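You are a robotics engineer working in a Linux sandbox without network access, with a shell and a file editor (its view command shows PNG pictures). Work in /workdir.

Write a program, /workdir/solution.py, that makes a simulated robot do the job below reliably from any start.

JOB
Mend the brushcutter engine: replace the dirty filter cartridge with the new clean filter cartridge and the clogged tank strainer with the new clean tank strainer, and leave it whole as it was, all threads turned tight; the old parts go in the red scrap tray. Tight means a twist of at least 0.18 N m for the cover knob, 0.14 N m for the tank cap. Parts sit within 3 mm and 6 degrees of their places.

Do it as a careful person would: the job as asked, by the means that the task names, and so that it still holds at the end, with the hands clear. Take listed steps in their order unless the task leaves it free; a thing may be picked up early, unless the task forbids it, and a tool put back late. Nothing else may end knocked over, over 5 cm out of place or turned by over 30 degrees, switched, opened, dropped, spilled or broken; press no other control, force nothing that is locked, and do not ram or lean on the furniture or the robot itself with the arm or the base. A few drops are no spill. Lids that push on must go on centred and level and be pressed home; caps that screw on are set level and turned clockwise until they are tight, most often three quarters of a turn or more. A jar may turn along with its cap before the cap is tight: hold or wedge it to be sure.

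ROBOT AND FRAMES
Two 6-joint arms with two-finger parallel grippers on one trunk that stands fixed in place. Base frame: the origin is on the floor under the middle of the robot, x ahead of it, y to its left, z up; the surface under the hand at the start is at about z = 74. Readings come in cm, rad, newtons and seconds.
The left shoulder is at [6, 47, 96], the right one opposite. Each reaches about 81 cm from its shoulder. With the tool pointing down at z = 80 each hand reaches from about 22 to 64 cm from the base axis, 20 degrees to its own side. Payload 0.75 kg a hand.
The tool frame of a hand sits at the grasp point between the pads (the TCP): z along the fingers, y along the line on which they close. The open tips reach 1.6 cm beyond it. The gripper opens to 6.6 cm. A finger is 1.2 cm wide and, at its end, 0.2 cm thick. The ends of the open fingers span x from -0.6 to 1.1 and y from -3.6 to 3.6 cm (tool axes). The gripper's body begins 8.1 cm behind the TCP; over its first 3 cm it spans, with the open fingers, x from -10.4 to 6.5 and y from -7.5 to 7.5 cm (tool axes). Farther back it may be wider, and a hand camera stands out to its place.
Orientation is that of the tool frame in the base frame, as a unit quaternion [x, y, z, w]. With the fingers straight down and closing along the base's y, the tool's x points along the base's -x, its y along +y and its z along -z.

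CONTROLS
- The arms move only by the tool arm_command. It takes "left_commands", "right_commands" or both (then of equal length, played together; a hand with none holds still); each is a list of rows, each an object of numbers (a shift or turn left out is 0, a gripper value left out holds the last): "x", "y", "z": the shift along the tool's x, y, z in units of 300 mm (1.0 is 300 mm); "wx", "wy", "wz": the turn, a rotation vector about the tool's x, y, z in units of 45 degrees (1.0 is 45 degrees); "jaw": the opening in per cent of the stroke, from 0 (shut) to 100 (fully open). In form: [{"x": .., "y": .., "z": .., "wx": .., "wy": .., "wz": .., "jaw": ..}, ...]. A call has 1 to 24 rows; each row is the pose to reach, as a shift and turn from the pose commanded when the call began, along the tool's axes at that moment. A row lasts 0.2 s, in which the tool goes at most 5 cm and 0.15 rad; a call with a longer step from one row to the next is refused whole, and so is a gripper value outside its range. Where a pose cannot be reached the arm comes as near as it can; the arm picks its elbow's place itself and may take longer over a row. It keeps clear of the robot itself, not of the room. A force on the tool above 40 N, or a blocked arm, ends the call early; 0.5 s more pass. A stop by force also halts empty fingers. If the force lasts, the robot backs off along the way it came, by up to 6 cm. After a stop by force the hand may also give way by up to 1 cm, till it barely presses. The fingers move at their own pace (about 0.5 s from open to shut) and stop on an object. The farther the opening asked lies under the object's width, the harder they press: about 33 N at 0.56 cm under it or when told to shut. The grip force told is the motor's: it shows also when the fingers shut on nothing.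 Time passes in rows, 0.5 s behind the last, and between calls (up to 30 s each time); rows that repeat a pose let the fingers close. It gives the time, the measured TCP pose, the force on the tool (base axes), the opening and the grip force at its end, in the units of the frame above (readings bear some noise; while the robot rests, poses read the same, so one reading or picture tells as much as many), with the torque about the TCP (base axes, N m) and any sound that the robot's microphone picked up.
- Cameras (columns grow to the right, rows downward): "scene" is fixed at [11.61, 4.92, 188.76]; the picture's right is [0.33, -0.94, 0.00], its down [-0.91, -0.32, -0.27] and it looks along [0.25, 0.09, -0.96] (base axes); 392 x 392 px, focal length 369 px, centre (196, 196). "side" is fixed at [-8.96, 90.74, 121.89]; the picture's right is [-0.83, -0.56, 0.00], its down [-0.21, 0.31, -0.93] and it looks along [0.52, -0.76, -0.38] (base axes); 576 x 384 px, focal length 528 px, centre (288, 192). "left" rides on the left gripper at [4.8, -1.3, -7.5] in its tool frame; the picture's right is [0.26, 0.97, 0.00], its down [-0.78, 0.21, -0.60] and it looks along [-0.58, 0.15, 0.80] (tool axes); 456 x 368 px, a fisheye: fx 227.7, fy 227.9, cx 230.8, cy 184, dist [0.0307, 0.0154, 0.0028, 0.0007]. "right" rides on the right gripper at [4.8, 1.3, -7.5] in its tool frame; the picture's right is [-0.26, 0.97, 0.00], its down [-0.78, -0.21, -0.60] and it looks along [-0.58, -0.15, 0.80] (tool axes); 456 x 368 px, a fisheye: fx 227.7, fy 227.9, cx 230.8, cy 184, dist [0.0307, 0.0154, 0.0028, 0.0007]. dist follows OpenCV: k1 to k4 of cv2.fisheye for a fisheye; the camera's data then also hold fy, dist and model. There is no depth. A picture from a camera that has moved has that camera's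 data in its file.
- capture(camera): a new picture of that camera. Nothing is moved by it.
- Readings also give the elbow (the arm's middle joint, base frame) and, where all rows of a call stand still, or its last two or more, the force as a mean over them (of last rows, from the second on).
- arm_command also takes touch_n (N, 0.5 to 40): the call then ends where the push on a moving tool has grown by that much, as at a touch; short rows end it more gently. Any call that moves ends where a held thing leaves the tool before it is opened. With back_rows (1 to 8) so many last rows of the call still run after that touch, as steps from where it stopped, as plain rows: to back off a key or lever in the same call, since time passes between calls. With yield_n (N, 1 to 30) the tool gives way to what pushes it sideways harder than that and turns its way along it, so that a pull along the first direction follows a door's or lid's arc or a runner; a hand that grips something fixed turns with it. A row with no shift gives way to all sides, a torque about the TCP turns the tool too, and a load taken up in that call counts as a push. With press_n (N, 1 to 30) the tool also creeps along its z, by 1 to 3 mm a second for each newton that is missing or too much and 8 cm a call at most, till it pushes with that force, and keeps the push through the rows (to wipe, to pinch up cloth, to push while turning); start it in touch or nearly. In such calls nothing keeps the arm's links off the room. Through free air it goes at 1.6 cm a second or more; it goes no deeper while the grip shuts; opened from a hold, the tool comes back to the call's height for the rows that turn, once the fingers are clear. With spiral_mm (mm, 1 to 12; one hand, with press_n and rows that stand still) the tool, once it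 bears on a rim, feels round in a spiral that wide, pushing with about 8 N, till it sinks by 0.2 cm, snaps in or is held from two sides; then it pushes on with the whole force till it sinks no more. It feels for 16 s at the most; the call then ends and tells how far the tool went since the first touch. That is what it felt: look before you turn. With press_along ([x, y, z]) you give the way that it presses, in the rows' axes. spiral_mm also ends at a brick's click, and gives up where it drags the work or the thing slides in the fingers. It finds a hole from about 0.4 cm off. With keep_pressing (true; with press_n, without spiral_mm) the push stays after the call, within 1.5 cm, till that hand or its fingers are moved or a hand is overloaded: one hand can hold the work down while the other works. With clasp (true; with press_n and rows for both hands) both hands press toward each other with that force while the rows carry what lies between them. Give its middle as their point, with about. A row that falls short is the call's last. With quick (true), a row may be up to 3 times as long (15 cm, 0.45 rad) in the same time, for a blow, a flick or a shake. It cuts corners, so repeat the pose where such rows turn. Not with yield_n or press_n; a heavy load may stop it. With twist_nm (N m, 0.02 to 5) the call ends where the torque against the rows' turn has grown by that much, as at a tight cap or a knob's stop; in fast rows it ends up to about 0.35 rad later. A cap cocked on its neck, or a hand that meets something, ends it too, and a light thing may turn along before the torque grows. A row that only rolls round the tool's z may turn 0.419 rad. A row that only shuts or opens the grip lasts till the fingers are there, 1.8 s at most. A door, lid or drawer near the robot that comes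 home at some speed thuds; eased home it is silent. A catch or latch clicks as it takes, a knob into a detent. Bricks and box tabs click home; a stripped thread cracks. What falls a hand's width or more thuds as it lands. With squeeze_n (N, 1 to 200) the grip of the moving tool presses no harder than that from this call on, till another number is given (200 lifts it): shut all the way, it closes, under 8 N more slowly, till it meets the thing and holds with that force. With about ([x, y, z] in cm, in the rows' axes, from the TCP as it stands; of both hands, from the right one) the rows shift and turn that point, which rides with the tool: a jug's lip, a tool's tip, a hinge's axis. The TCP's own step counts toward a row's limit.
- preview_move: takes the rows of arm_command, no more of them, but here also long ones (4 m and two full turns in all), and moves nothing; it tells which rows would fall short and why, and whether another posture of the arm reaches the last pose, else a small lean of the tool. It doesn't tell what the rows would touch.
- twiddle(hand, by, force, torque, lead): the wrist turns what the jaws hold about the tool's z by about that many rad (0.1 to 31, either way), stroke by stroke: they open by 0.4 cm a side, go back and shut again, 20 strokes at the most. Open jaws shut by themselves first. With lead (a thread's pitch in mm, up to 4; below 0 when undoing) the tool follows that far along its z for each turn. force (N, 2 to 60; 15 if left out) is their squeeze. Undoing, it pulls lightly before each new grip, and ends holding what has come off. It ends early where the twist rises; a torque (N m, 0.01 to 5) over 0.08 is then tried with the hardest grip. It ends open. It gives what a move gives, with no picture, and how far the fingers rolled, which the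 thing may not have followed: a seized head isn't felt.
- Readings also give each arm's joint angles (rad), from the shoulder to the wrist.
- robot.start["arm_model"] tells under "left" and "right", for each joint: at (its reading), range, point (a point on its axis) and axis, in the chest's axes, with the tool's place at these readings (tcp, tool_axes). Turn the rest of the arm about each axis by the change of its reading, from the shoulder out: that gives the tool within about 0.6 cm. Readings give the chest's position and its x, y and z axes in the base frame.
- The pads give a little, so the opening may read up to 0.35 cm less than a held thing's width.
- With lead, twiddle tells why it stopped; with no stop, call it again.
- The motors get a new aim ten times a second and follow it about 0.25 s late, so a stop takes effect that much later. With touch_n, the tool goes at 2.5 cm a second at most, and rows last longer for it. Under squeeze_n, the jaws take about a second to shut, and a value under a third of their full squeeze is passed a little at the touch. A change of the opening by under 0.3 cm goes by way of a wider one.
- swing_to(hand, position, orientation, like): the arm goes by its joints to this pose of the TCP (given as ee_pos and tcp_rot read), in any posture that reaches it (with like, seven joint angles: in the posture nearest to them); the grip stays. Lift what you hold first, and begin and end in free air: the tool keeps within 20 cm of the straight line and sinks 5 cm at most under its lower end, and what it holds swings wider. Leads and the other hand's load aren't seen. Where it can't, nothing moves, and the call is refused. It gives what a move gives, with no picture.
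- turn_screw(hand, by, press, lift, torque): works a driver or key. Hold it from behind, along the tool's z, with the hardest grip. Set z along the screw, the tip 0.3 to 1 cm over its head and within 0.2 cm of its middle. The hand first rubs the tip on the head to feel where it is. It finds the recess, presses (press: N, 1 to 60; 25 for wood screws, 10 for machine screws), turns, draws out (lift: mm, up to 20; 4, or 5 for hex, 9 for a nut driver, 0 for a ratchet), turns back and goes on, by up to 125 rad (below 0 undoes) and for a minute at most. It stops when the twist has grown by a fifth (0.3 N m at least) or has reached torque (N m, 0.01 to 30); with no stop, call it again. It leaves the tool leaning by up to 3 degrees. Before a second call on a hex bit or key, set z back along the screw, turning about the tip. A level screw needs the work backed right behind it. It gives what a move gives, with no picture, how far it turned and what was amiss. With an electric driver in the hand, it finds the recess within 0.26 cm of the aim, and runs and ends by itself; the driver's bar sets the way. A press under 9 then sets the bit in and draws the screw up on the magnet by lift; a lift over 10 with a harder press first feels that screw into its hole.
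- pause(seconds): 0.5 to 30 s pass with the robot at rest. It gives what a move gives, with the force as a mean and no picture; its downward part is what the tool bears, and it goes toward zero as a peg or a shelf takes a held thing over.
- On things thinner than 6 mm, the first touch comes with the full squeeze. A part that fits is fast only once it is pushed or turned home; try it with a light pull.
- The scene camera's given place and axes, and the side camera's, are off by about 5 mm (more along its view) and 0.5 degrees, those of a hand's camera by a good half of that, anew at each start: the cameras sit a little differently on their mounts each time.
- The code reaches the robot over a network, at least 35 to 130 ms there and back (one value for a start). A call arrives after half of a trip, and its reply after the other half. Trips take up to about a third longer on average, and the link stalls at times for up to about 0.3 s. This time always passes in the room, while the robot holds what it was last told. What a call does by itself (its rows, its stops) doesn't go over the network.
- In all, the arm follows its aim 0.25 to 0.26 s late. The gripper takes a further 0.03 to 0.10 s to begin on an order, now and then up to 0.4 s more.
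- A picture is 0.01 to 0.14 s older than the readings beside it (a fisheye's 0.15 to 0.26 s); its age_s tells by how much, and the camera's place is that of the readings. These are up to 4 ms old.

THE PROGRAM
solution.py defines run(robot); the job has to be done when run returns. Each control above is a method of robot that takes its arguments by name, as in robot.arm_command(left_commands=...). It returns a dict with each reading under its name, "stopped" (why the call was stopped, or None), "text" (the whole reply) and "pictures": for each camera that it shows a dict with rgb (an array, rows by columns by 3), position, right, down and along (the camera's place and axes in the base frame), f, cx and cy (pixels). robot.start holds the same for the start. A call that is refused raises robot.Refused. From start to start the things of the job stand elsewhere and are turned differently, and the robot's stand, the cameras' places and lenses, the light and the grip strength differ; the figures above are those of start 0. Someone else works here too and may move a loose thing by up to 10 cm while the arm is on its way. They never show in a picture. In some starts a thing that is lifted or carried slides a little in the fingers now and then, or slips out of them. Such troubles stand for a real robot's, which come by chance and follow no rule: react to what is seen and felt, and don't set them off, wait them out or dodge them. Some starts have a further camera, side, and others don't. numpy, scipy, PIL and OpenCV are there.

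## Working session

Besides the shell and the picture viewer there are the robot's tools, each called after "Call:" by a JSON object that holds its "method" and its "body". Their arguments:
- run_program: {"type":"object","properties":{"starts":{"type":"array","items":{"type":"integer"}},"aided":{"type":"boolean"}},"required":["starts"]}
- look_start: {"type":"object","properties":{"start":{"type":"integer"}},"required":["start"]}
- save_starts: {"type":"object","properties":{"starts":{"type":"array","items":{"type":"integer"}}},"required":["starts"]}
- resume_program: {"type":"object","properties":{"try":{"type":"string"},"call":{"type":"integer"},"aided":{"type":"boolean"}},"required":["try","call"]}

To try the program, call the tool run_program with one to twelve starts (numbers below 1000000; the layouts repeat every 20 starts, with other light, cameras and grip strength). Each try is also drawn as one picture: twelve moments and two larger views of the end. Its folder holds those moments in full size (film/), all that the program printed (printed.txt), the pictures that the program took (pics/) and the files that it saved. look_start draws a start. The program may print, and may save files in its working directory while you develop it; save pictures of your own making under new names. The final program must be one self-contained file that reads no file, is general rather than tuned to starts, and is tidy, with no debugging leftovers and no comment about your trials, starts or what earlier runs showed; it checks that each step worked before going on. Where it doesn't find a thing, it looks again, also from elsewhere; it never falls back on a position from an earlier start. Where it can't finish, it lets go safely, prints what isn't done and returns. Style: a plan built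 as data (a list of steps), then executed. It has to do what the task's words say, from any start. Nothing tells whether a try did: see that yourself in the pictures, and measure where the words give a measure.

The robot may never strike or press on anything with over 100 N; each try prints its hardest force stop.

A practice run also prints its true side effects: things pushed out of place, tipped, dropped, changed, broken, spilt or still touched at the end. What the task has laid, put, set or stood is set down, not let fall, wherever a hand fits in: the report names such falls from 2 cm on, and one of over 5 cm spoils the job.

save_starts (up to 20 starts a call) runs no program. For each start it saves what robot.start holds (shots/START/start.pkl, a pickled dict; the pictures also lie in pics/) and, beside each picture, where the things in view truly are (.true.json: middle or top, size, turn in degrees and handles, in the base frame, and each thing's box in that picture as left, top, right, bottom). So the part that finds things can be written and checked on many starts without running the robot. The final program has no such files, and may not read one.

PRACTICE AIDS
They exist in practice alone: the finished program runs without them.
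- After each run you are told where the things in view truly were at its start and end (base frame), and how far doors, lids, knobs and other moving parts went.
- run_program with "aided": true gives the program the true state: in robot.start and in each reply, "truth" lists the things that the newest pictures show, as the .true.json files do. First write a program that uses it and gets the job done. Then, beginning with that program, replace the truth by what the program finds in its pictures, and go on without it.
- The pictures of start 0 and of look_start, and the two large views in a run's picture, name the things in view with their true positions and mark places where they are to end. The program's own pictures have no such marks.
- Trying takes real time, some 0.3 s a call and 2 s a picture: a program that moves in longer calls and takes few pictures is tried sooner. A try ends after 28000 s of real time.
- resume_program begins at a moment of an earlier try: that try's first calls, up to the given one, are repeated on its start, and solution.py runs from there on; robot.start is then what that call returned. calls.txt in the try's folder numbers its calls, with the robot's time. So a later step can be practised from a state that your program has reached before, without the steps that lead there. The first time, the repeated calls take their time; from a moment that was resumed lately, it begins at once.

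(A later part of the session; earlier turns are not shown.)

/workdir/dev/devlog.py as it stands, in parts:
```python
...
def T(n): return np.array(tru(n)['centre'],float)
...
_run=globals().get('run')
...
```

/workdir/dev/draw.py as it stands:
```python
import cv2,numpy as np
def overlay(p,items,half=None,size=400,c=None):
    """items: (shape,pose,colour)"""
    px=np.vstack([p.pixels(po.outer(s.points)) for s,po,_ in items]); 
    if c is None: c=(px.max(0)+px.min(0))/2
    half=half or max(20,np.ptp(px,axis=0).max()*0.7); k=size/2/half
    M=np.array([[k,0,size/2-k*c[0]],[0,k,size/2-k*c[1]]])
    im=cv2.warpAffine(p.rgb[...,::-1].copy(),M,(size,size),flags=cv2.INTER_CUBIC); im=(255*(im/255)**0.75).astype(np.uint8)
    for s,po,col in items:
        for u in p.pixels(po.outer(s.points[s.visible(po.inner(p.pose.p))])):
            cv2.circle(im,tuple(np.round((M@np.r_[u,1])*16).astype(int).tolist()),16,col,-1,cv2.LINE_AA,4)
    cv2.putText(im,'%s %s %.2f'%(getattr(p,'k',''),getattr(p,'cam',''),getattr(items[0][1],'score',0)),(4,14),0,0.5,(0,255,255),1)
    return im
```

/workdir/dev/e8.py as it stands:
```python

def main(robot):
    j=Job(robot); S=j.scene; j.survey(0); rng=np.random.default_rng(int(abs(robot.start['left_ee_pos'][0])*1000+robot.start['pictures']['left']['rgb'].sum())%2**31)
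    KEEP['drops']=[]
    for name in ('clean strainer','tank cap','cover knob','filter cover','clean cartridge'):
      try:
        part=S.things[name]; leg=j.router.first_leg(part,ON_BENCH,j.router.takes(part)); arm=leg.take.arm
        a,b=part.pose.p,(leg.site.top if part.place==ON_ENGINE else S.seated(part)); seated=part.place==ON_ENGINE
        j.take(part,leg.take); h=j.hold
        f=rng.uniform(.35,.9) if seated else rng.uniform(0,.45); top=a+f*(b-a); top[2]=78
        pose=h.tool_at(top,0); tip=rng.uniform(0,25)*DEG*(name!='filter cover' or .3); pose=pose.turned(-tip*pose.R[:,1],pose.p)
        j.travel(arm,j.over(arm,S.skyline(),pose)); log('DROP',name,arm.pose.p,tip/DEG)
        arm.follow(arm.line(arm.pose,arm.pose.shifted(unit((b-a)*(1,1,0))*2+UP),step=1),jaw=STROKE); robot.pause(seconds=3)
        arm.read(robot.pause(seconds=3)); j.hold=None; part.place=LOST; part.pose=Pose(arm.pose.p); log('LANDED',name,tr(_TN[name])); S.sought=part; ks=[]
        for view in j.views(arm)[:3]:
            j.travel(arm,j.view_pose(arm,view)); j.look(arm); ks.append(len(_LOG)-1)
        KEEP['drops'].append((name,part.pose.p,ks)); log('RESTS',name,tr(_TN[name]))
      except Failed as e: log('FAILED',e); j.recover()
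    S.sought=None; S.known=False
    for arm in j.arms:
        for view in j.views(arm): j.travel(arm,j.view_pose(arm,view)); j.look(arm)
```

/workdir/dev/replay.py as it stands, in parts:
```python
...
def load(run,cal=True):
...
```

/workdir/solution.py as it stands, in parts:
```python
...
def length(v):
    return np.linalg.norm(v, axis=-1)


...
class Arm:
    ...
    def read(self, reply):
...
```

View /workdir/runs/013_start176/film.png

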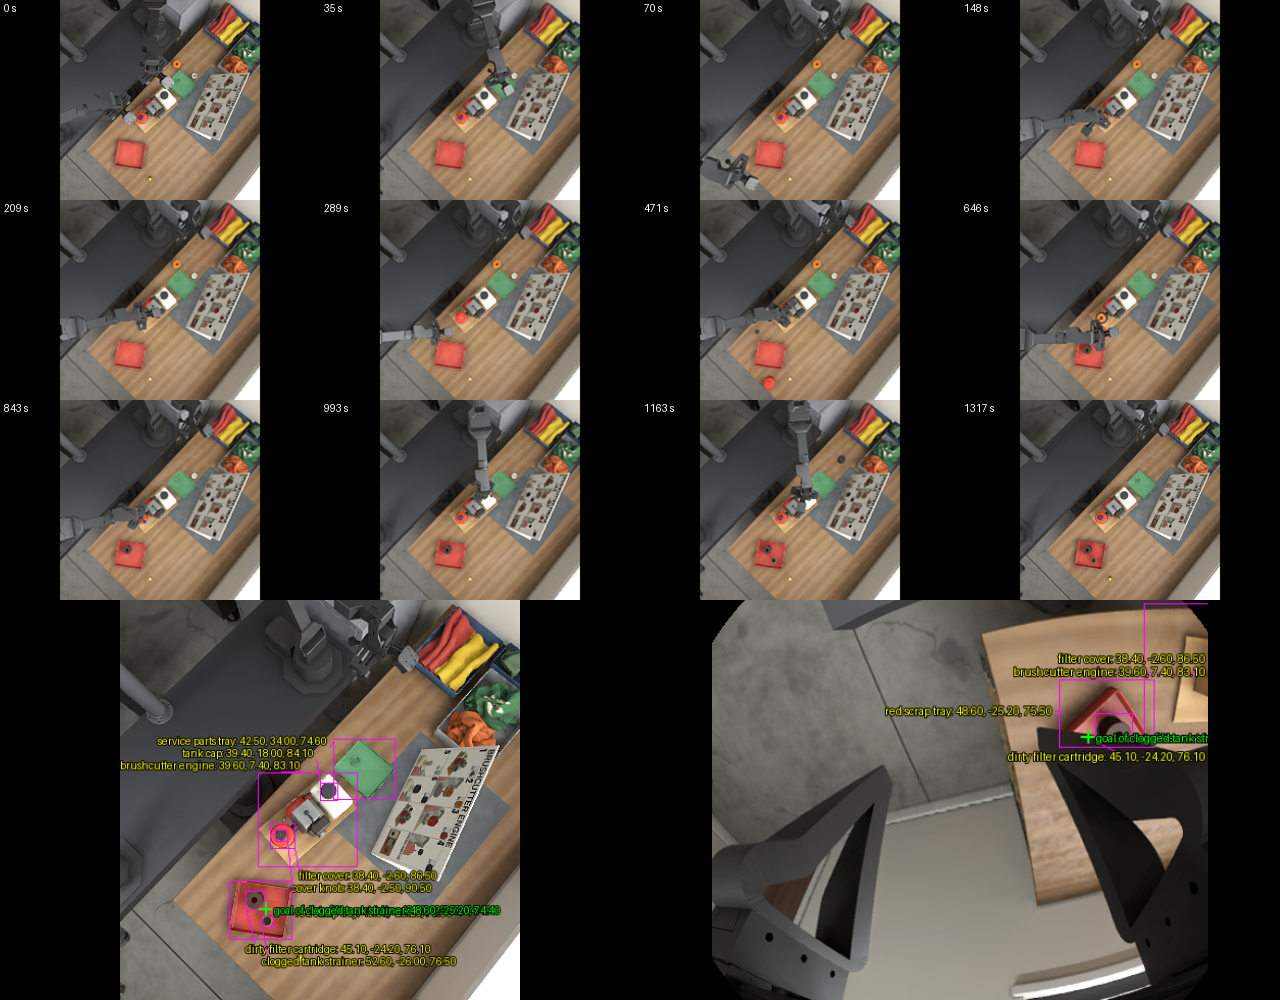

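```bash
cd /workdir; cat dev/mock.py; cat dev/ed.py; cat dev/replay.py; cat dev/data.py; cat dev/mkdata.py
```

```text
"""Offline mock: ideal arms, simple contacts and threads, vision from the truth."""
import sys,json,time,traceback; sys.path.insert(0,'/workdir/dev')
import replay as M
from replay import *
cv2.setNumThreads(1)
TN={'cover knob':'cover knob','tank cap':'tank cap','clean cartridge':'clean filter cartridge','clean strainer':'clean tank strainer','scrap tray':'red scrap tray'}
class Refused(Exception): pass
class Mock:
    Refused=Refused
    def __init__(s,n,events=()):
        s.start=pickle.load(open('/workdir/shots/%d/start.pkl'%n,'rb')); s.T=T={}; s.events=dict(events)
        for f in glob.glob('/workdir/shots/%d/pics/*.true.json'%n):
            for t in json.load(open(f))['things']: T[t['name']]=t
        T.setdefault('red scrap tray',dict(centre=[T['brushcutter engine']['centre'][0]+6,-19,75.5],yaw=-100,foot_top_z=[74,77]))
        T.setdefault('service parts tray',dict(centre=[42,36,74],yaw=-90))
        s.arm={h:Arm(s,h) for h in('left','right')}; s.q={h:a.joints.copy() for h,a in s.arm.items()}
        s.cmd={h:a.command for h,a in s.arm.items()}; s.open={h:6.6 for h in s.arm}; s.F={h:np.zeros(3) for h in s.arm}; s.tau={h:0 for h in s.arm}
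        s.th={t.name:t for t in all_things()}; s.held={}; s.t=0; s.calls=0; s.pics=0; s.notes=[]; s.lifts=0
        for k,m in TN.items(): s.th[k].pose=Pose([*T[m]['centre'][:2],T[m]['foot_top_z'][1]],turn(T[m]['yaw']*DEG*UP) if k=='scrap tray' else np.eye(3))
        for t in s.th.values():
            if t.pose is None: t.pose=Pose([*s.th['cover knob' if t.seat=='air box' else 'tank cap'].pose.p[:2],74+t.level])
        s.world=Scene(); s.world.things=s.th; s.world.tray=s.th['scrap tray']; s.world.known=True
        e=T['brushcutter engine']; p=T['service parts tray']; G=Scene.GRID
        s.front=min(e['centre'][0]-16,s.th['clean cartridge'].pose.p[0]-4,s.th['clean strainer'].pose.p[0]-4,p['centre'][0]-16)
        def rect(t,a,b): return (abs(Pose(t['centre'],turn(t['yaw']*DEG*UP)).inner(G)[...,:2])<(a,b)).all(-1)
        s.bare=(G[...,0]>s.front)&(G[...,0]<62)&(G[...,1]>-42)&(G[...,1]<58)&~rect(e,15.5,8.5)&~rect(p,7.5,8.5)&~rect(T['red scrap tray'],8.5,9.5)
        s.minq4=9; s.side=0; s.maxst=0; s.maxdq=0; s.near=99
    def note(s,*a): s.notes.append('%.0f '%s.t+' '.join(map(str,a)))
    def reply(s,stopped=None,pics={}):
        o=dict(stopped=stopped,t=s.t,pictures=pics); s.calls+=1; s.t+=.12
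        for h,a in s.arm.items():
            j=np.zeros(7); j[Chain.MOVING]=s.q[h]
            o.update({h+'_joint angles':j,h+'_ee_pos':a.chain.pose(s.q[h]).p,h+'_grip_width':s.open[h],h+'_finger_force':0,h+'_contact_force':s.F[h],h+'_torque':[0,0,s.tau[h]]})
        return o
    def pause(s,seconds): s.t+=seconds; return s.reply()
    def capture(s,camera): s.pics+=1; return s.reply(pics={camera:s.start['pictures'][camera]})
    def support(s,t,p):
        seat=s.th[t.seat].pose.p
        if length((p-seat)[:2])<.4: return ON_ENGINE,74+t.level+(t.thread.undone/TURN*t.thread.pitch if t.thread else 0)
        if s.world.in_tray(np.r_[p[:2],76]): return IN_TRAY,74.4+t.height
        return ON_BENCH,74+t.height
    def arm_command(s,quick=False,twist_nm=None,squeeze_n=None,**kw):
        (k,rows),=kw.items(); h=k[:-9]; a=s.arm[h]; base=last=s.cmd[h]; assert 1<=len(rows)<=24
        P=[base*Pose([30*r[c] for c in 'xyz'],turn([np.pi/4*r['w'+c] for c in 'xyz'])) for r in rows]
        for p in P:
            d=length(last.error_to(p).reshape(2,3)); last=p
            if (d>np.array([5,.15])*(3 if quick else 1)).any(): raise Refused('row too long %s'%d)
        s.t+=.5; ground=s.world.heights(0.01,[t for t in s.th.values() if t.name in('air box','scrap tray') or length((t.pose.p-P[-1].p)[:2])<4 or length((t.pose.p-P[0].p)[:2])<4])
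        for p,r in zip(P,rows):
            s.t+=.2; s.cmd[h]=p; old=a.chain.pose(s.q[h]); sag,fr=a.chain.slack(s.q[h]); want=a.chain.solve(p,s.q[h]+sag)-sag
            q=np.clip(s.q[h],want-fr,want+fr); new=a.chain.pose(q); s.F[h]=np.zeros(3); s.tau[h]=0
            if h in s.held:
                t,rel=s.held[h]; top=new.outer(rel); place,z=s.support(t,t.pose.p)
                if place==ON_ENGINE and top[2]<74+t.level+t.mouth: d=(s.th[t.seat].pose.p-top)*(1,1,0); s.side=max(s.side,length(d)); new=new.shifted(d); top=top+d
                place,z=s.support(t,top)
                if t.thread and place==ON_ENGINE and (top[2]<z+.1 or t.thread.undone<t.thread.length-.2):
                    u=t.thread.undone+old.error_to(new)[5]; t.thread.undone=float(np.clip(u,-.5,t.thread.length)); s.tau[h]=max(.3-u,0)*1.5
                    place,z=s.support(t,top)
                    if t.thread.undone<t.thread.length-.2 and top[2]>z: s.F[h][2]=(z-top[2])*15; new=new.raised(z-top[2])
                if top[2]<z: s.F[h][2]=(z-top[2])*15; new=new.raised(z-top[2])
                q=a.chain.solve(new,q); t.pose=Pose(new.outer(rel))
                if t.pose.p[2]>z+1.5 and s.events.get(('slip',s.lifts)) is not None and length((t.pose.p-s.from_)[:2])>=s.events[('slip',s.lifts)]:
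                    del s.events[('slip',s.lifts)]; t.pose=Pose([*t.pose.p[:2],z]); t.place=place; del s.held[h]; s.open[h]=0; s.q[h]=q; s.cmd[h]=new; s.note('SLIP',t.name,t.pose.p,place); return s.reply('a held thing left the tool')
            if abs(q-s.q[h]).max()>.75 or q[4]<.2: s.note('WRIST',h,new.p.round(),'lean %.0f sw %.0f'%(180-new.tilt/DEG,a.swivel(new)/DEG),q.round(2),h in s.held)
            s.maxdq=max(s.maxdq,abs(q-s.q[h]).max()); s.q[h]=q; s.minq4=min(s.minq4,q[4]); s.maxst=max(s.maxst,a.stretch(new))
            if ((a.chain.range-q[:,None])*(-1,1)).min()<0: s.note('RANGE',h,q)
            if not s.world.above(ground,new.outer(HAND)): s.note('HIT',h,new.p)
            o='left' if h=='right' else 'right'; s.near=min(s.near,length(new.p-s.arm[o].chain.pose(s.q[o]).p))
            if 'jaw' in r:
                s.t+=.8; s.open[h]=r['jaw']*.066
                if r['jaw']>50 and h in s.held:
                    t,_=s.held.pop(h); t.place,z=s.support(t,t.pose.p)
                    if t.pose.p[2]>z+.3: s.note('DROP',t.name,t.pose.p[2]-z)
                    t.pose=Pose([*t.pose.p[:2],z])
                    if t.place!=ON_ENGINE: s.note(h[0],t.name,'->',t.pose.p[:2].round())
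                elif r['jaw']<50:
                    for t in sorted(s.th.values(),key=lambda t:-t.pose.p[2]):
                        if t.width and length((new.outer(PINCH)-t.pose.p)*(1,1,.5))<1: s.held[h]=(t,new.inner(t.pose.p)); s.open[h]=t.width; s.lifts+=not(t.thread and t.place==ON_ENGINE); t.place=IN_HAND; s.from_=t.pose.p; break
            if twist_nm and s.tau[h]>twist_nm: s.cmd[h]=new; return s.reply('the torque grew')
        return s.reply()
def job(arg):
    n,events=arg; m=Mock(n,events); t0=time.time()
    def near(self,picture,guess,span,tilt=0):
        p=copy(m.th[self.name].pose); p.score=.9
        if tilt>.01: p.R=guess.R
        ok=length((p.p-guess.p)[:2])<span+.5 and abs(p.p[2]-guess.p[2])<1.5 and picture.colours(p.outer(self.shape.points))[1].mean()>.2
        return p if ok else None
    Thing.best_fit=lambda self,pic,gs,tilt=0:near(self,pic,gs[0],.8,tilt)
    Thing.seen_near=lambda self,pic,g:near(self,pic,g,2.5)
    Thing.search=lambda self,pics,level,taken=():([p for pic in pics if (p:=near(self,pic,Pose([*pic.tool.p[:2],74+level]),24))]+[None,None])[1]
    def map_bench(self,pictures): self.bare=m.bare; self.wood={p.arm:Tint() for p in pictures}
    Scene.map_bench=map_bench
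    M.find_mount=lambda *a:None; M.calibrate=lambda *a:(np.zeros((0,3)),0)
    M.print=m.note
    if not hasattr(Router,'_fl'): Router._fl=Router.first_leg
    def fl(self,part,place,takes):
        c=time.process_time(); l=Router._fl(self,part,place,takes)
        m.note('  leg',part.name,l.take.arm.side[0],'lean %.0f sw %.0f±%.0f -> %.0f±%.0f'%tuple(np.degrees([l.take.lean,l.take.swivel,l.take.swing,l.put.swivel,l.put.swing])),'cost %.1f cpu %.1f'%(l.cost,time.process_time()-c)); return l
    Router.first_leg=fl
    try: M.run(m)
    except Exception: m.note(traceback.format_exc())
    return '== %d front %.0f t=%.0f calls %d pics %d minq4 %.2f stretch %.1f dq %.2f near %.0f side %.2f cpu %.0f\n'%(n,m.front,m.t,m.calls,m.pics,m.minq4,m.maxst,m.maxdq,m.near,m.side,time.time()-t0)+'\n'.join(l for l in m.notes if V or not('leg' in l or '->' in l))[:4000]
if __name__=='__main__':
    from multiprocessing import Pool
    V='-v' in sys.argv; ev=[eval(a[2:]) for a in sys.argv if a.startswith('-e')]; N=[int(a) for a in sys.argv[1:] if a[0]!='-'] or range(20)
    for o in Pool(2).imap(job,[(n,ev[0] if ev else {}) for n in N]): print(o,flush=True)
def sub(f,a,b):
    import glob
    f,=glob.glob('/workdir/src/%s*'%f); s=open(f).read(); assert s.count(a)==1,(f,a,s.count(a)); open(f,'w').write(s.replace(a,b))
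def span(f,a,z,b):
    import glob
    f,=glob.glob('/workdir/src/%s*'%f); s=open(f).read(); assert s.count(a)==1,(f,a,s.count(a)); i=s.index(a); j=s.index(z,i+1) if z else len(s); open(f,'w').write(s[:i]+b+s[j:])
import sys,pickle,glob,types
import numpy as np
np.set_printoptions(precision=2,suppress=True,linewidth=170)
exec(''.join(open(f).read() for f in sorted(glob.glob('/workdir/src/*.py'))))
def load(run,cal=True):
    L=pickle.load(open(run+'/log.pkl','rb')); keep=pickle.load(open(run+'/keep.pkl','rb'))
    r=SimpleNamespace(start=L[0][2]); arms={h:Arm(r,h) for h in('left','right')}; pics=[]; truth={}
    if cal:
        for h in arms:
            if h+'_mount' in keep: arms[h].seen_mount=Pose(*keep[h+'_mount'])
            arms[h].calibrate(keep[h])
    for k,(n,kw,o) in enumerate(L):
        if 'left_ee_pos' in o:
            for a in arms.values(): a.read(o)
        for t in o.get('truth',[]): truth[t['name']]=t
        for c,p in o['pictures'].items():
            v=Picture(p,arms.get(c)); v.k=k; v.cam=c; v.truth=dict(truth); pics.append(v)
    return SimpleNamespace(L=L,arms=arms,pics=pics,hand=[p for p in pics if p.arm],truth=truth,keep=keep,at={p.k:p for p in pics})
import sys; sys.path.insert(0,'/workdir/dev')
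from replay import *
from sheet import sheet
from draw import overlay
cv2.setNumThreads(1)
TH={t.name:t for t in all_things()}
class Data:
    def __init__(s,name):
        s.name=name=str(name); f=glob.glob('/workdir/data/*%s.pkl'%name); d=pickle.load(open(sorted(f)[-1],'rb')); s.__dict__.update(d)
        s.arms={h:Arm(SimpleNamespace(start=s.start),h) for h in('left','right')}
        for h,a in s.arms.items(): a.seen_mount=Pose(*s.keep[h+'_mount']); a.calibrate(s.keep[h])
    def pic(s,k,hold=None):
        cam,p,rd,truth=s.pics[k]; a=s.arms[cam]; a.read(rd); v=Picture(p,a); v.k='%s:%d'%(s.name[-3:],k); v.cam=cam[0]; v.truth=truth
        if hold: v.hide(TH[hold[0]].hull(v.tool*Hold(a,TH[hold[0]],hold[2],hold[1]).pose))
        return v
    def guess(s,it): return Pose(it['true'][0]+it['off'],turn(it['true'][1]*DEG*UP))
ALL=sorted(f[14:-4] for f in glob.glob('/workdir/data/*.pkl'))
"""Collect the close looks of runs into data/<run>.pkl"""
import sys,re,os; sys.path.insert(0,'/workdir/dev')
from replay import *
TN={'cover knob':'cover knob','tank cap':'tank cap','clean cartridge':'clean filter cartridge','dirty cartridge':'dirty filter cartridge','clean strainer':'clean tank strainer','clogged strainer':'clogged tank strainer','scrap tray':'red scrap tray','filter cover':'filter cover'}
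def top(truth,n):
    t=truth.get(TN.get(n))
    if t: return np.r_[t['centre'][:2],t['foot_top_z'][1]],t['yaw'],t['tilt']
    e=truth.get('brushcutter engine')
    if e and n in Scene.SEATS: return Pose([*e['centre'][:2],84.1 if n=='air box' else 83.7],turn(e['yaw']*DEG*UP)).outer(Scene.SEATS[n]),0,e['tilt']
vec=lambda s:np.array(s.split(),float)
for run in sys.argv[1:]:
    L=pickle.load(open(run+'/log.pkl','rb')); keep=pickle.load(open(run+'/keep.pkl','rb')); truth={}; TT={}; last={}
    for k,(n,kw,o) in enumerate(L):
        for t in o.get('truth',[]): truth[t['name']]=t
        if 'left_ee_pos' in o: rd={a:b for a,b in o.items() if a.startswith(('left_','right_'))}
        if n=='capture': TT[k]=dict(truth); last[k]=rd
    items=[]; part=None; hold=None; off=np.zeros(3)
    for l in open(run+'/dev.txt'):
        m=re.match(r'\[(\d+) ',l)
        if not m: continue
        k=int(m[1])
        if m:=re.search(r' leg (\w+ \w+) ',l): part=m[1]
        if m:=re.search(r'hold \[(.*?)\] lean (\S+)',l): hold=(k,part,vec(m[1]),float(m[2])*DEG); items.append(dict(k=k,kind='hold',name=part,hold=hold[1:],true=top(TT[k],part),off=off))
        m=re.search(r'saw (\w+ \w+) \[(.*?)\] err \[(.*?)\]',l); f=re.search(r'xx locate Failed the (\w+ \w+) ',l)
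        if (m or f) and k in TT:
            name=(m or f)[1]
            if m and abs(vec(m[3])).max()<1 and name not in('scrap tray',): off=vec(m[3])*(1,1,0)
            items.append(dict(k=k,kind='saw' if m else 'miss',name=name,hold=hold[1:] if hold and hold[0]==k else None,true=top(TT[k],name),off=off,seen=vec(m[2]) if m else None))
    start={a:b for a,b in L[0][2].items()}
    pickle.dump(dict(start=start,keep=keep,items=items,pics={k:(L[k][1]['camera'],L[k][2]['pictures'][L[k][1]['camera']],last[k],TT[k]) for k in TT}),open('data/%s.pkl'%os.path.basename(run),'wb'))
```

```bash
cd /workdir; python - <<'E'
s=open('dev/e8.py').read()
if 'NORMAL' not in s:
    s=s.replace("def main(robot):\n","NORMAL=[(47.0,6.1),(39.6,7.5),(44.1,6.1)]\ndef main(robot):\n    if any(length(T('brushcutter')[:2]-n)<.09 for n in NORMAL): return _run(robot)\n")
    open('dev/e8.py','w').write(s)
E
cat src/*.py dev/devlog.py dev/trace.py dev/e8.py > solution.py; python - <<'E'
import json,glob
for n in (11,13,16,2):
    for f in glob.glob('/workdir/shots/%d/pics/*scene*.true.json'%n):
        print(n,[t['centre'] for t in json.load(open(f))['things'] if 'brushcutter' in t['name']])
E
df -h /workdir | tail -1
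```

```text
11 [[44.1, 6.1, 83.1]]
13 [[47.0, 6.1, 83.1]]
16 [[39.6, 7.5, 83.1]]
2 [[47.1, 6.1, 83.1]]
/dev/vda        252G  7.8G   74G  10% /
```

Call:
{"method": "run_program", "body": {"starts": [171,173,176,100,102,104,105,107,108,109,114,117], "aided": true}}

```text
start 171: the program ran to its end; ended at 1280 s after 859 calls; force stops 0; side effects: none; picture: runs/014_start171/film.png
truly, at the start (base frame, cm): brushcutter engine middle [44.1, 6.1, 83.1], turned -103.0 degrees; clean filter cartridge middle [41.6, 38.7, 76.1], turned 174.0 degrees; clean tank strainer middle [33.5, 42.9, 76.1], turned -162.0 degrees; filter cover middle [41.8, -3.6, 86.5], turned -103.0 degrees; cover knob middle [41.8, -3.6, 90.5], turned -103.0 degrees; tank cap middle [45.0, 16.7, 84.1], turned -103.0 degrees; engine scrap top [48.2, -23.9, 74.4], turned -70.0 degrees; service parts tray middle [41.2, 34.8, 74.6], turned -84.0 degrees; red scrap tray middle [48.2, -23.9, 75.5], turned -70.0 degrees
truly, at the end (base frame, cm): brushcutter engine middle [44.1, 5.9, 83.1], turned -103.0 degrees; clean filter cartridge middle [41.8, -3.9, 85.8], turned -158.0 degrees; clean tank strainer middle [45.1, 16.4, 82.9], turned 148.0 degrees; filter cover middle [41.8, -3.8, 86.5], turned -105.0 degrees; cover knob middle [41.8, -3.9, 90.5], turned -48.0 degrees; tank cap middle [45.0, 16.4, 84.1], turned -126.0 degrees; dirty filter cartridge middle [44.7, -22.3, 76.1], turned -152.0 degrees; clogged tank strainer middle [52.1, -25.7, 76.5], turned 132.0 degrees; engine scrap top [48.2, -23.9, 74.4], turned -70.0 degrees; service parts tray middle [41.2, 34.8, 74.6], turned -84.0 degrees; red scrap tray middle [48.2, -23.9, 75.5], turned -70.0 degrees
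Done: both parts are renewed and the engine is closed.

start 173: the program ran to its end; ended at 1317 s after 841 calls; force stops 0; side effects: none; picture: runs/014_start173/film.png
truly, at the start (base frame, cm): brushcutter engine middle [47.0, 6.1, 83.1], turned -101.0 degrees; clean filter cartridge middle [54.1, 28.4, 75.7], turned 169.0 degrees; clean tank strainer middle [29.4, 31.5, 76.1], turned 92.0 degrees; filter cover middle [45.1, -3.7, 86.5], turned -101.0 degrees; cover knob middle [45.1, -3.7, 90.5], turned -101.0 degrees; tank cap middle [47.5, 16.7, 84.1], turned -101.0 degrees; engine scrap top [43.2, -23.5, 74.4], turned -84.0 degrees; red scrap tray middle [43.2, -23.5, 75.5], turned -84.0 degrees; service parts tray middle [42.5, 34.0, 74.6], turned -90.0 degrees
truly, at the end (base frame, cm): brushcutter engine middle [47.2, 5.8, 83.1], turned -100.0 degrees; clean filter cartridge middle [45.4, -4.1, 85.8], turned -172.0 degrees; clean tank strainer middle [47.6, 16.4, 82.9], turned 69.0 degrees; filter cover middle [45.4, -4.0, 86.5], turned -103.0 degrees; cover knob middle [45.4, -4.0, 90.5], turned -38.0 degrees; tank cap middle [47.5, 16.4, 84.1], turned -123.0 degrees; dirty filter cartridge middle [40.1, -21.0, 76.1], turned -143.0 degrees; clogged tank strainer middle [46.4, -26.0, 76.5], turned 161.0 degrees; engine scrap top [43.2, -23.5, 74.4], turned -84.0 degrees; service parts tray middle [42.5, 34.0, 74.6], turned -90.0 degrees; red scrap tray middle [43.2, -23.5, 75.5], turned -84.0 degrees
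Done: both parts are renewed and the engine is closed.

start 176: the program ran to its end; ended at 1276 s after 809 calls; force stops 0; side effects: none; picture: runs/014_start176/film.png
truly, at the start (base frame, cm): brushcutter engine middle [39.6, 7.5, 83.1], turned -97.0 degrees; clean filter cartridge middle [30.1, 42.1, 75.7], turned -89.0 degrees; clean tank strainer middle [45.0, 43.7, 76.1], turned 47.0 degrees; filter cover middle [38.5, -2.5, 86.5], turned -97.0 degrees; cover knob middle [38.5, -2.5, 90.5], turned -97.0 degrees; tank cap middle [39.4, 18.1, 84.1], turned -97.0 degrees; engine scrap top [48.6, -25.2, 74.4], turned -56.0 degrees; red scrap tray middle [48.6, -25.2, 75.5], turned -56.0 degrees; service parts tray middle [42.5, 34.0, 74.6], turned -90.0 degrees
truly, at the end (base frame, cm): brushcutter engine middle [39.6, 7.5, 83.1], turned -97.0 degrees; clean filter cartridge middle [38.5, -2.4, 85.8], turned -120.0 degrees; clean tank strainer middle [39.3, 18.0, 82.9], turned -9.0 degrees; filter cover middle [38.5, -2.5, 86.5], turned -100.0 degrees; cover knob middle [38.5, -2.5, 90.5], turned 99.0 degrees; tank cap middle [39.3, 18.1, 84.1], turned -116.0 degrees; dirty filter cartridge middle [45.5, -24.0, 76.1], turned -150.0 degrees; clogged tank strainer middle [52.9, -25.9, 76.5], turned 170.0 degrees; engine scrap top [48.8, -25.3, 74.4], turned -55.0 degrees; service parts tray middle [42.5, 34.0, 74.6], turned -90.0 degrees; red scrap tray middle [48.8, -25.3, 75.5], turned -55.0 degrees
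fit filter cover: the filter cover isn't where it was expected
Done: both parts are renewed and the engine is closed.

start 100: the program ran to its end; ended at 396 s after 256 calls; force stops 0; side effects: none; picture: runs/014_start100/film.png
truly, at the start (base frame, cm): brushcutter engine middle [37.3, 7.6, 83.1], turned -86.0 degrees; clean filter cartridge middle [50.4, 30.7, 75.7], turned -38.0 degrees; clean tank strainer middle [25.0, 42.4, 76.1], turned 33.0 degrees; filter cover middle [38.1, -2.4, 86.5], turned -86.0 degrees; cover knob middle [38.1, -2.4, 90.5], turned -86.0 degrees; tank cap middle [35.0, 18.0, 84.1], turned -86.0 degrees; engine scrap top [44.4, -21.7, 74.4], turned -117.0 degrees; red scrap tray middle [44.4, -21.7, 75.5], turned -117.0 degrees; service parts tray middle [37.5, 34.0, 74.6], turned -90.0 degrees
truly, at the end (base frame, cm): brushcutter engine middle [37.1, 7.5, 83.1], turned -87.0 degrees; clean filter cartridge middle [48.7, 18.1, 75.7], turned -11.0 degrees; clean tank strainer middle [24.7, 37.3, 76.1], turned 36.0 degrees; filter cover middle [37.7, -2.5, 86.5], turned -87.0 degrees; cover knob middle [37.7, -2.5, 90.5], turned -87.0 degrees; tank cap middle [41.8, 45.4, 76.6], turned -92.0 degrees; clogged tank strainer middle [35.0, 17.9, 82.9], turned -87.0 degrees; engine scrap top [44.4, -21.7, 74.4], turned -117.0 degrees; service parts tray middle [37.5, 34.0, 74.6], turned -90.0 degrees; red scrap tray middle [44.4, -21.7, 75.5], turned -117.0 degrees

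start 102: the program ran to its end; ended at 676 s after 442 calls; force stops 0; side effects: none; picture: runs/014_start102/film.png
truly, at the start (base frame, cm): brushcutter engine middle [47.1, 6.1, 83.1], turned -84.0 degrees; clean filter cartridge middle [31.3, 18.4, 75.7], turned 120.0 degrees; clean tank strainer middle [42.7, 43.2, 76.1], turned -178.0 degrees; filter cover middle [48.1, -3.9, 86.5], turned -84.0 degrees; cover knob middle [48.1, -3.9, 90.5], turned -84.0 degrees; tank cap middle [44.6, 16.4, 84.1], turned -84.0 degrees; engine scrap top [49.9, -23.3, 74.4], turned -64.0 degrees; red scrap tray middle [49.9, -23.3, 75.5], turned -64.0 degrees; service parts tray middle [44.9, 33.1, 74.6], turned -92.0 degrees
truly, at the end (base frame, cm): brushcutter engine middle [47.1, 5.9, 83.1], turned -84.0 degrees; clean filter cartridge middle [34.8, 13.9, 75.7], turned 109.0 degrees; clean tank strainer middle [44.7, 32.1, 76.5], turned 167.0 degrees; filter cover middle [48.0, -4.0, 86.5], turned -84.0 degrees; cover knob middle [43.1, -10.7, 75.5], turned -39.0 degrees; tank cap middle [45.1, 51.5, 75.5], turned -59.0 degrees; clogged tank strainer middle [44.6, 16.2, 82.9], turned -85.0 degrees; engine scrap top [49.9, -23.3, 74.4], turned -64.0 degrees; service parts tray middle [44.9, 33.1, 74.6], turned -92.0 degrees

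start 104: the program ran to its end; ended at 694 s after 429 calls; force stops 0; side effects: none; picture: runs/014_start104/film.png
truly, at the start (base frame, cm): brushcutter engine middle [47.0, 11.0, 83.1], turned -101.0 degrees; clean filter cartridge middle [29.9, 33.3, 75.7], turned 11.0 degrees; clean tank strainer middle [30.9, 42.5, 76.1], turned -117.0 degrees; filter cover middle [45.1, 1.2, 86.5], turned -101.0 degrees; cover knob middle [45.1, 1.2, 90.5], turned -101.0 degrees; tank cap middle [47.5, 21.6, 84.1], turned -101.0 degrees; engine scrap top [47.6, -20.6, 74.4], turned -84.0 degrees; red scrap tray middle [47.6, -20.6, 75.5], turned -84.0 degrees; service parts tray middle [45.0, 40.6, 74.6], turned -83.0 degrees
truly, at the end (base frame, cm): brushcutter engine middle [47.0, 10.9, 83.1], turned -101.0 degrees; clean filter cartridge middle [32.7, 27.2, 75.7], turned 4.0 degrees; clean tank strainer middle [35.4, 33.9, 75.6], turned -134.0 degrees; filter cover middle [40.7, -6.5, 77.5], turned -108.0 degrees; cover knob middle [31.8, 6.5, 74.9], turned 34.0 degrees; tank cap middle [44.6, 44.3, 75.9], turned -76.0 degrees; dirty filter cartridge middle [45.2, 1.2, 85.8], turned -101.0 degrees; clogged tank strainer middle [47.5, 21.5, 82.9], turned -101.0 degrees; engine scrap top [47.6, -20.6, 74.4], turned -84.0 degrees; service parts tray middle [45.0, 40.7, 74.6], turned -83.0 degrees

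start 105: the program ran to its end; ended at 780 s after 522 calls; force stops 0; side effects: none; picture: runs/014_start105/film.png
truly, at the start (base frame, cm): brushcutter engine middle [43.7, 11.5, 83.1], turned -81.0 degrees; clean filter cartridge middle [36.4, 35.6, 75.7], turned 155.0 degrees; clean tank strainer middle [42.0, 43.8, 76.5], turned -8.0 degrees; filter cover middle [45.3, 1.6, 86.5], turned -81.0 degrees; cover knob middle [45.3, 1.6, 90.5], turned -81.0 degrees; tank cap middle [40.5, 21.6, 84.1], turned -81.0 degrees; engine scrap top [43.6, -19.2, 74.4], turned -115.0 degrees; service parts tray middle [48.3, 39.2, 74.6], turned -99.0 degrees
truly, at the end (base frame, cm): brushcutter engine middle [43.9, 11.4, 83.1], turned -80.0 degrees; clean filter cartridge middle [36.3, 34.6, 76.3], turned 143.0 degrees; clean tank strainer middle [43.7, 37.5, 76.2], turned 153.0 degrees; filter cover middle [73.3, -9.4, 77.7], turned 136.0 degrees; cover knob middle [46.0, 25.4, 83.2], turned 10.0 degrees; tank cap middle [39.2, 45.5, 76.3], turned 113.0 degrees; dirty filter cartridge middle [45.6, 1.6, 85.8], turned -80.0 degrees; clogged tank strainer middle [40.6, 21.4, 82.9], turned -80.0 degrees; engine scrap top [43.6, -19.2, 74.4], turned -115.0 degrees; service parts tray middle [48.1, 39.3, 74.6], turned -98.0 degrees

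start 107: the program ran to its end; ended at 583 s after 350 calls; force stops 0; side effects: none; picture: runs/014_start107/film.png
truly, at the start (base frame, cm): brushcutter engine middle [34.3, 12.4, 83.1], turned -94.0 degrees; clean filter cartridge middle [48.5, 22.5, 75.7], turned -90.0 degrees; clean tank strainer middle [50.3, 33.5, 76.1], turned -117.0 degrees; filter cover middle [33.6, 2.4, 86.5], turned -94.0 degrees; cover knob middle [33.6, 2.4, 90.5], turned -94.0 degrees; tank cap middle [33.6, 23.0, 84.1], turned -94.0 degrees; engine scrap top [41.6, -17.5, 74.4], turned -90.0 degrees; red scrap tray middle [41.6, -17.5, 75.5], turned -90.0 degrees; service parts tray middle [33.5, 40.4, 74.6], turned -105.0 degrees
truly, at the end (base frame, cm): brushcutter engine middle [34.3, 12.4, 83.1], turned -94.0 degrees; clean filter cartridge middle [48.9, 15.9, 75.7], turned -90.0 degrees; clean tank strainer middle [51.4, 30.7, 75.6], turned -110.0 degrees; filter cover middle [38.9, 59.1, 77.0], turned -14.0 degrees; cover knob middle [38.7, 38.0, 76.0], turned -103.0 degrees; tank cap middle [45.6, 60.2, 75.5], turned -88.0 degrees; dirty filter cartridge middle [33.6, 2.4, 85.8], turned -94.0 degrees; clogged tank strainer middle [33.6, 23.0, 82.9], turned -94.0 degrees; engine scrap top [41.6, -17.5, 74.4], turned -90.0 degrees; service parts tray middle [33.5, 40.4, 74.6], turned -105.0 degrees

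start 108: the program ran to its end; ended at 693 s after 436 calls; force stops 1, the hardest at 40 N; side effects: none; picture: runs/014_start108/film.png
truly, at the start (base frame, cm): brushcutter engine middle [46.7, 11.8, 83.1], turned -60.0 degrees; clean filter cartridge middle [42.8, 34.9, 76.1], turned 143.0 degrees; clean tank strainer middle [58.6, 43.4, 76.1], turned -42.0 degrees; filter cover middle [51.6, 3.1, 86.5], turned -60.0 degrees; cover knob middle [51.6, 3.1, 90.5], turned -60.0 degrees; tank cap middle [40.2, 20.2, 84.1], turned -60.0 degrees; engine scrap top [56.6, -19.1, 74.4], turned -84.0 degrees; service parts tray middle [45.3, 39.0, 74.6], turned -91.0 degrees
truly, at the end (base frame, cm): brushcutter engine middle [46.4, 11.6, 83.1], turned -61.0 degrees; clean filter cartridge middle [41.4, 35.3, 76.1], turned 142.0 degrees; clean tank strainer middle [59.7, 37.5, 75.6], turned -85.0 degrees; filter cover middle [36.3, -2.8, 77.4], turned -81.0 degrees; cover knob middle [52.3, 30.0, 75.4], turned -143.0 degrees; tank cap middle [44.1, 44.1, 76.3], turned -119.0 degrees; dirty filter cartridge middle [51.2, 2.9, 85.8], turned -61.0 degrees; clogged tank strainer middle [40.1, 20.1, 82.9], turned -61.0 degrees; engine scrap top [56.6, -19.1, 74.4], turned -83.0 degrees; service parts tray middle [44.5, 39.3, 74.6], turned -92.0 degrees

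start 109: the program ran to its end; ended at 674 s after 460 calls; force stops 0; side effects: none; picture: runs/014_start109/film.png
truly, at the start (base frame, cm): brushcutter engine middle [48.1, 6.3, 83.1], turned -82.0 degrees; clean filter cartridge middle [41.5, 42.5, 76.1], turned 87.0 degrees; clean tank strainer middle [32.0, 23.3, 76.1], turned -174.0 degrees; filter cover middle [49.6, -3.6, 86.5], turned -82.0 degrees; cover knob middle [49.6, -3.6, 90.5], turned -82.0 degrees; tank cap middle [45.1, 16.5, 84.1], turned -82.0 degrees; engine scrap top [39.3, -22.8, 74.4], turned -112.0 degrees; service parts tray middle [37.6, 38.0, 74.6], turned -77.0 degrees; engine service leaflet middle [72.9, 32.3, 87.3], turned -98.0 degrees
truly, at the end (base frame, cm): brushcutter engine middle [48.1, 6.3, 83.1], turned -82.0 degrees; clean filter cartridge middle [42.8, 36.8, 79.1], turned 77.0 degrees; clean tank strainer middle [40.5, 26.8, 76.1], turned -180.0 degrees; filter cover middle [49.6, -3.6, 86.5], turned -82.0 degrees; cover knob middle [62.5, -17.9, 74.9], turned 113.0 degrees; tank cap middle [43.0, 35.5, 75.9], turned -82.0 degrees; clogged tank strainer middle [45.1, 16.4, 82.9], turned -82.0 degrees; engine scrap top [39.3, -22.8, 74.4], turned -112.0 degrees; service parts tray middle [37.6, 38.0, 74.6], turned -77.0 degrees; red scrap tray middle [39.3, -22.8, 75.5], turned -112.0 degrees

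start 114: the program ran to its end; ended at 680 s after 446 calls; force stops 0; side effects: none; picture: runs/014_start114/film.png
truly, at the start (base frame, cm): brushcutter engine middle [44.1, 7.2, 83.1], turned -68.0 degrees; clean filter cartridge middle [55.9, 31.7, 75.7], turned -54.0 degrees; clean tank strainer middle [35.1, 39.8, 76.5], turned -114.0 degrees; filter cover middle [47.8, -2.1, 86.5], turned -68.0 degrees; cover knob middle [47.8, -2.1, 90.5], turned -68.0 degrees; tank cap middle [38.8, 16.4, 84.1], turned -68.0 degrees; engine scrap top [44.1, -23.5, 74.4], turned -82.0 degrees; red scrap tray middle [44.1, -23.5, 75.5], turned -82.0 degrees; service parts tray middle [41.1, 35.2, 74.6], turned -83.0 degrees
truly, at the end (base frame, cm): brushcutter engine middle [43.9, 6.9, 83.1], turned -70.0 degrees; clean filter cartridge middle [54.2, 29.3, 75.7], turned -90.0 degrees; clean tank strainer middle [40.7, 37.3, 76.0], turned -107.0 degrees; filter cover middle [58.2, -34.4, 77.0], turned -17.0 degrees; cover knob middle [61.1, -22.9, 74.9], turned 26.0 degrees; tank cap middle [38.8, 47.3, 75.5], turned -44.0 degrees; dirty filter cartridge middle [47.4, -2.4, 85.8], turned -70.0 degrees; clogged tank strainer middle [38.8, 16.2, 82.9], turned -70.0 degrees; engine scrap top [44.1, -23.5, 74.4], turned -82.0 degrees; service parts tray middle [41.1, 35.2, 74.6], turned -83.0 degrees; red scrap tray middle [44.1, -23.5, 75.5], turned -82.0 degrees

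start 117: the program ran to its end; ended at 706 s after 464 calls; force stops 0; side effects: none; picture: runs/014_start117/film.png
truly, at the start (base frame, cm): brushcutter engine middle [50.7, 11.0, 83.1], turned -99.0 degrees; clean filter cartridge middle [46.6, 37.7, 76.1], turned 111.0 degrees; clean tank strainer middle [40.8, 46.3, 76.5], turned 137.0 degrees; filter cover middle [49.2, 1.1, 86.5], turned -99.0 degrees; cover knob middle [49.2, 1.1, 90.5], turned -99.0 degrees; tank cap middle [50.9, 21.6, 84.1], turned -99.0 degrees; engine scrap top [52.7, -17.7, 74.4], turned -76.0 degrees; service parts tray middle [45.2, 42.0, 74.6], turned -79.0 degrees
truly, at the end (base frame, cm): brushcutter engine middle [50.2, 10.8, 83.1], turned -101.0 degrees; clean filter cartridge middle [36.8, 25.4, 75.7], turned 74.0 degrees; clean tank strainer middle [51.5, 33.2, 75.6], turned 83.0 degrees; filter cover middle [48.3, 1.0, 86.5], turned -116.0 degrees; cover knob middle [15.2, 13.7, 6.2], turned 142.0 degrees; tank cap middle [47.3, 46.5, 75.9], turned -92.0 degrees; clogged tank strainer middle [50.7, 21.4, 82.9], turned -101.0 degrees; engine scrap top [52.7, -17.7, 74.4], turned -76.0 degrees; service parts tray middle [45.2, 42.0, 74.6], turned -79.0 degrees
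```

```bash
cd /workdir; cat tmp/src_013/*.py > solution.py; for r in runs/014_start1{00,02,04,05,07,08,09,14,17}; do echo == $r; grep -E "DROP|RESTS|FAILED|!!.*force" $r/dev.txt | cut -c1-200; done
```

```text
== runs/014_start100
[79 126s] FAILED the clean strainer isn't where it was expected
[113 205s] DROP tank cap [36.58 45.72 81.88] 21.42
[130 228s] RESTS tank cap ([41.8, 45.4, 76.6], -92.0, 90)
[138 244s] FAILED the fingers missed the cover knob
[154 265s] FAILED the filter cover is stuck
[170 291s] DROP clean cartridge [46.03 19.04 87.61] 19.82
[182 308s] RESTS clean cartridge ([48.7, 18.1, 75.7], -11.0, 0)
== runs/014_start102
[79 124s] DROP clean strainer [43.74 33.02 83.68] 19.26
[91 140s] RESTS clean strainer ([44.7, 32.1, 76.5], 167.0, 0)
[119 209s] DROP tank cap [41.82 51.05 81.91] 13.35
[133 228s] RESTS tank cap ([45.1, 51.5, 75.5], -59.0, 0)
[311 514s] DROP cover knob [ 38.99 -12.7   81.51] 15.63
[332 542s] RESTS cover knob ([43.1, -10.7, 75.5], -39.0, 157)
[338 551s] FAILED the filter cover isn't where it was expected
[355 577s] DROP clean cartridge [34.03 14.71 83.15] 21.96
[368 594s] RESTS clean cartridge ([34.8, 13.9, 75.7], 109.0, 0)
== runs/014_start104
[86 135s] DROP clean strainer [36.55 35.97 83.74] 5.52
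[102 156s] RESTS clean strainer ([34.4, 33.9, 75.5], -27.0, 79)
[133 232s] DROP tank cap [43.61 45.72 82.04] 6.83
[149 253s] RESTS tank cap ([44.6, 44.3, 75.9], -76.0, 0)
[287 504s] DROP cover knob [37.84 14.6  89.99] 20.69
[301 524s] RESTS cover knob ([31.8, 6.5, 74.9], 34.0, 0)
[312 547s] DROP filter cover [39.06 -8.04 85.48] 5.88
[325 565s] RESTS filter cover ([40.7, -6.5, 77.5], -108.0, 8)
[339 587s] DROP clean cartridge [32.73 27.46 81.51] 5.6
[356 610s] RESTS clean cartridge ([32.7, 27.2, 75.7], 4.0, 0)
== runs/014_start105
[84 128s] DROP clean strainer [42.22 34.14 84.41] 16.09
[97 145s] RESTS clean strainer ([42.9, 37.8, 76.2], 95.0, 68)
[125 216s] DROP tank cap [41.37 40.46 83.06] 11.42
[141 237s] RESTS tank cap ([39.2, 45.5, 76.3], 113.0, 157)
[390 610s] DROP cover knob [46.49 25.26 88.62] 0.76
[402 626s] RESTS cover knob ([46.0, 25.4, 83.2], 11.0, 0)
[413 648s] DROP filter cover [ 54.4  -16.42  85.83] 4.21
[425 664s] RESTS filter cover ([73.3, -9.4, 77.7], 136.0, 90)
[436 682s] DROP clean cartridge [37.15 34.32 81.64] 1.37
[452 702s] RESTS clean cartridge ([36.3, 34.6, 76.3], 143.0, 14)
== runs/014_start107
[84 130s] DROP clean strainer [48.46 31.73 83.77] 18.93
[98 148s] RESTS clean strainer ([51.4, 30.7, 75.6], -110.0, 79)
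[129 222s] DROP tank cap [36.9  57.32 81.96] 20.05
[143 240s] RESTS tank cap ([45.6, 60.2, 75.5], -88.0, 180)
[228 426s] DROP cover knob [36.29 38.68 81.1 ] 18.83
[245 447s] RESTS cover knob ([38.7, 38.0, 76.0], -103.0, 90)
[259 475s] DROP filter cover [35.39 58.14 85.48] 6.98
[275 496s] RESTS filter cover ([38.9, 59.1, 77.0], -14.0, 0)
[281 506s] FAILED the clean cartridge isn't where it was expected
== runs/014_start108
[78 123s] DROP clean strainer [55.16 37.95 83.54] 12.51
[91 140s] RESTS clean strainer ([59.7, 37.5, 75.6], -85.0, 79)
[118 210s] DROP tank cap [42.88 45.15 81.84] 3.55
[137 234s] RESTS tank cap ([44.8, 43.8, 76.3], -119.0, 10)
[297 498s] DROP cover knob [47.91 31.06 86.45] 17.78
[315 524s] RESTS cover knob ([52.3, 30.0, 75.4], -144.0, 35)
[330 552s] DROP filter cover [ 44.07 -14.16  85.83] 6.35
[348 578s] RESTS filter cover ([36.3, -2.8, 77.4], -81.0, 136)
[357 598s]    !! {'stopped': 'stopped in row 1 (left hand): the force on the tool passed its limit at 40 N (the readings are from after the stop); the commanded pose is now the measured one', 'stops s
[357 598s] FAILED stopped in row 1 (left hand): the force on the tool passed its limit at 40 N (the readings are from after the stop); the commanded pose is now the measured one
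== runs/014_start109
[77 118s] FAILED the clean strainer isn't where it was expected
[108 192s] DROP tank cap [43.63 35.4  83.02] 3.52
[125 214s] RESTS tank cap ([43.0, 35.6, 75.9], -82.0, 0)
[316 504s] DROP cover knob [ 54.21 -18.01  81.89] 19.42
[337 531s] RESTS cover knob ([62.5, -17.9, 74.9], 113.0, 0)
[353 546s] FAILED the right hand doesn't get to its place
[368 568s] DROP clean cartridge [43.48 37.4  81.79] 3.08
[385 590s] RESTS clean cartridge ([42.8, 36.8, 79.1], 77.0, 0)
== runs/014_start114
[75 118s] DROP clean strainer [36.34 39.05 83.6 ] 12.92
[91 139s] RESTS clean strainer ([40.7, 37.3, 76.0], -107.0, 79)
[119 210s] DROP tank cap [41.27 47.52 81.92] 3.76
[134 230s] RESTS tank cap ([38.8, 47.3, 75.5], -44.0, 0)
[317 510s] DROP cover knob [ 57.55 -27.03  81.59] 13.11
[331 530s] RESTS cover knob ([61.1, -22.9, 74.9], 26.0, 180)
[344 553s] DROP filter cover [ 59.27 -32.8   85.62] 0.01
[356 569s] RESTS filter cover ([58.2, -34.4, 77.0], -17.0, 0)
[370 592s] DROP clean cartridge [55.07 24.6  86.85] 0.2
[385 612s] RESTS clean cartridge ([54.2, 29.3, 75.7], -90.0, 0)
== runs/014_start117
[82 124s] DROP clean strainer [44.38 38.54 84.79] 22.1
[98 145s] RESTS clean strainer ([51.5, 33.2, 75.6], 83.0, 79)
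[126 214s] DROP tank cap [47.63 46.44 82.1 ] 12.15
[142 235s] RESTS tank cap ([47.3, 46.5, 75.9], -92.0, 0)
[333 540s] DROP cover knob [ 42.2   14.53 105.73] 23.22
[347 559s] RESTS cover knob ([15.2, 13.7, 6.2], 142.0, 90)
[357 578s] FAILED stopped in row 11 (right hand): the held thing left the tool; the commanded pose is now the measured one
[377 607s] DROP clean cartridge [47.41 23.44 89.4 ] 5.74
[390 624s] RESTS clean cartridge ([36.8, 25.4, 75.7], 74.0, 180)
```

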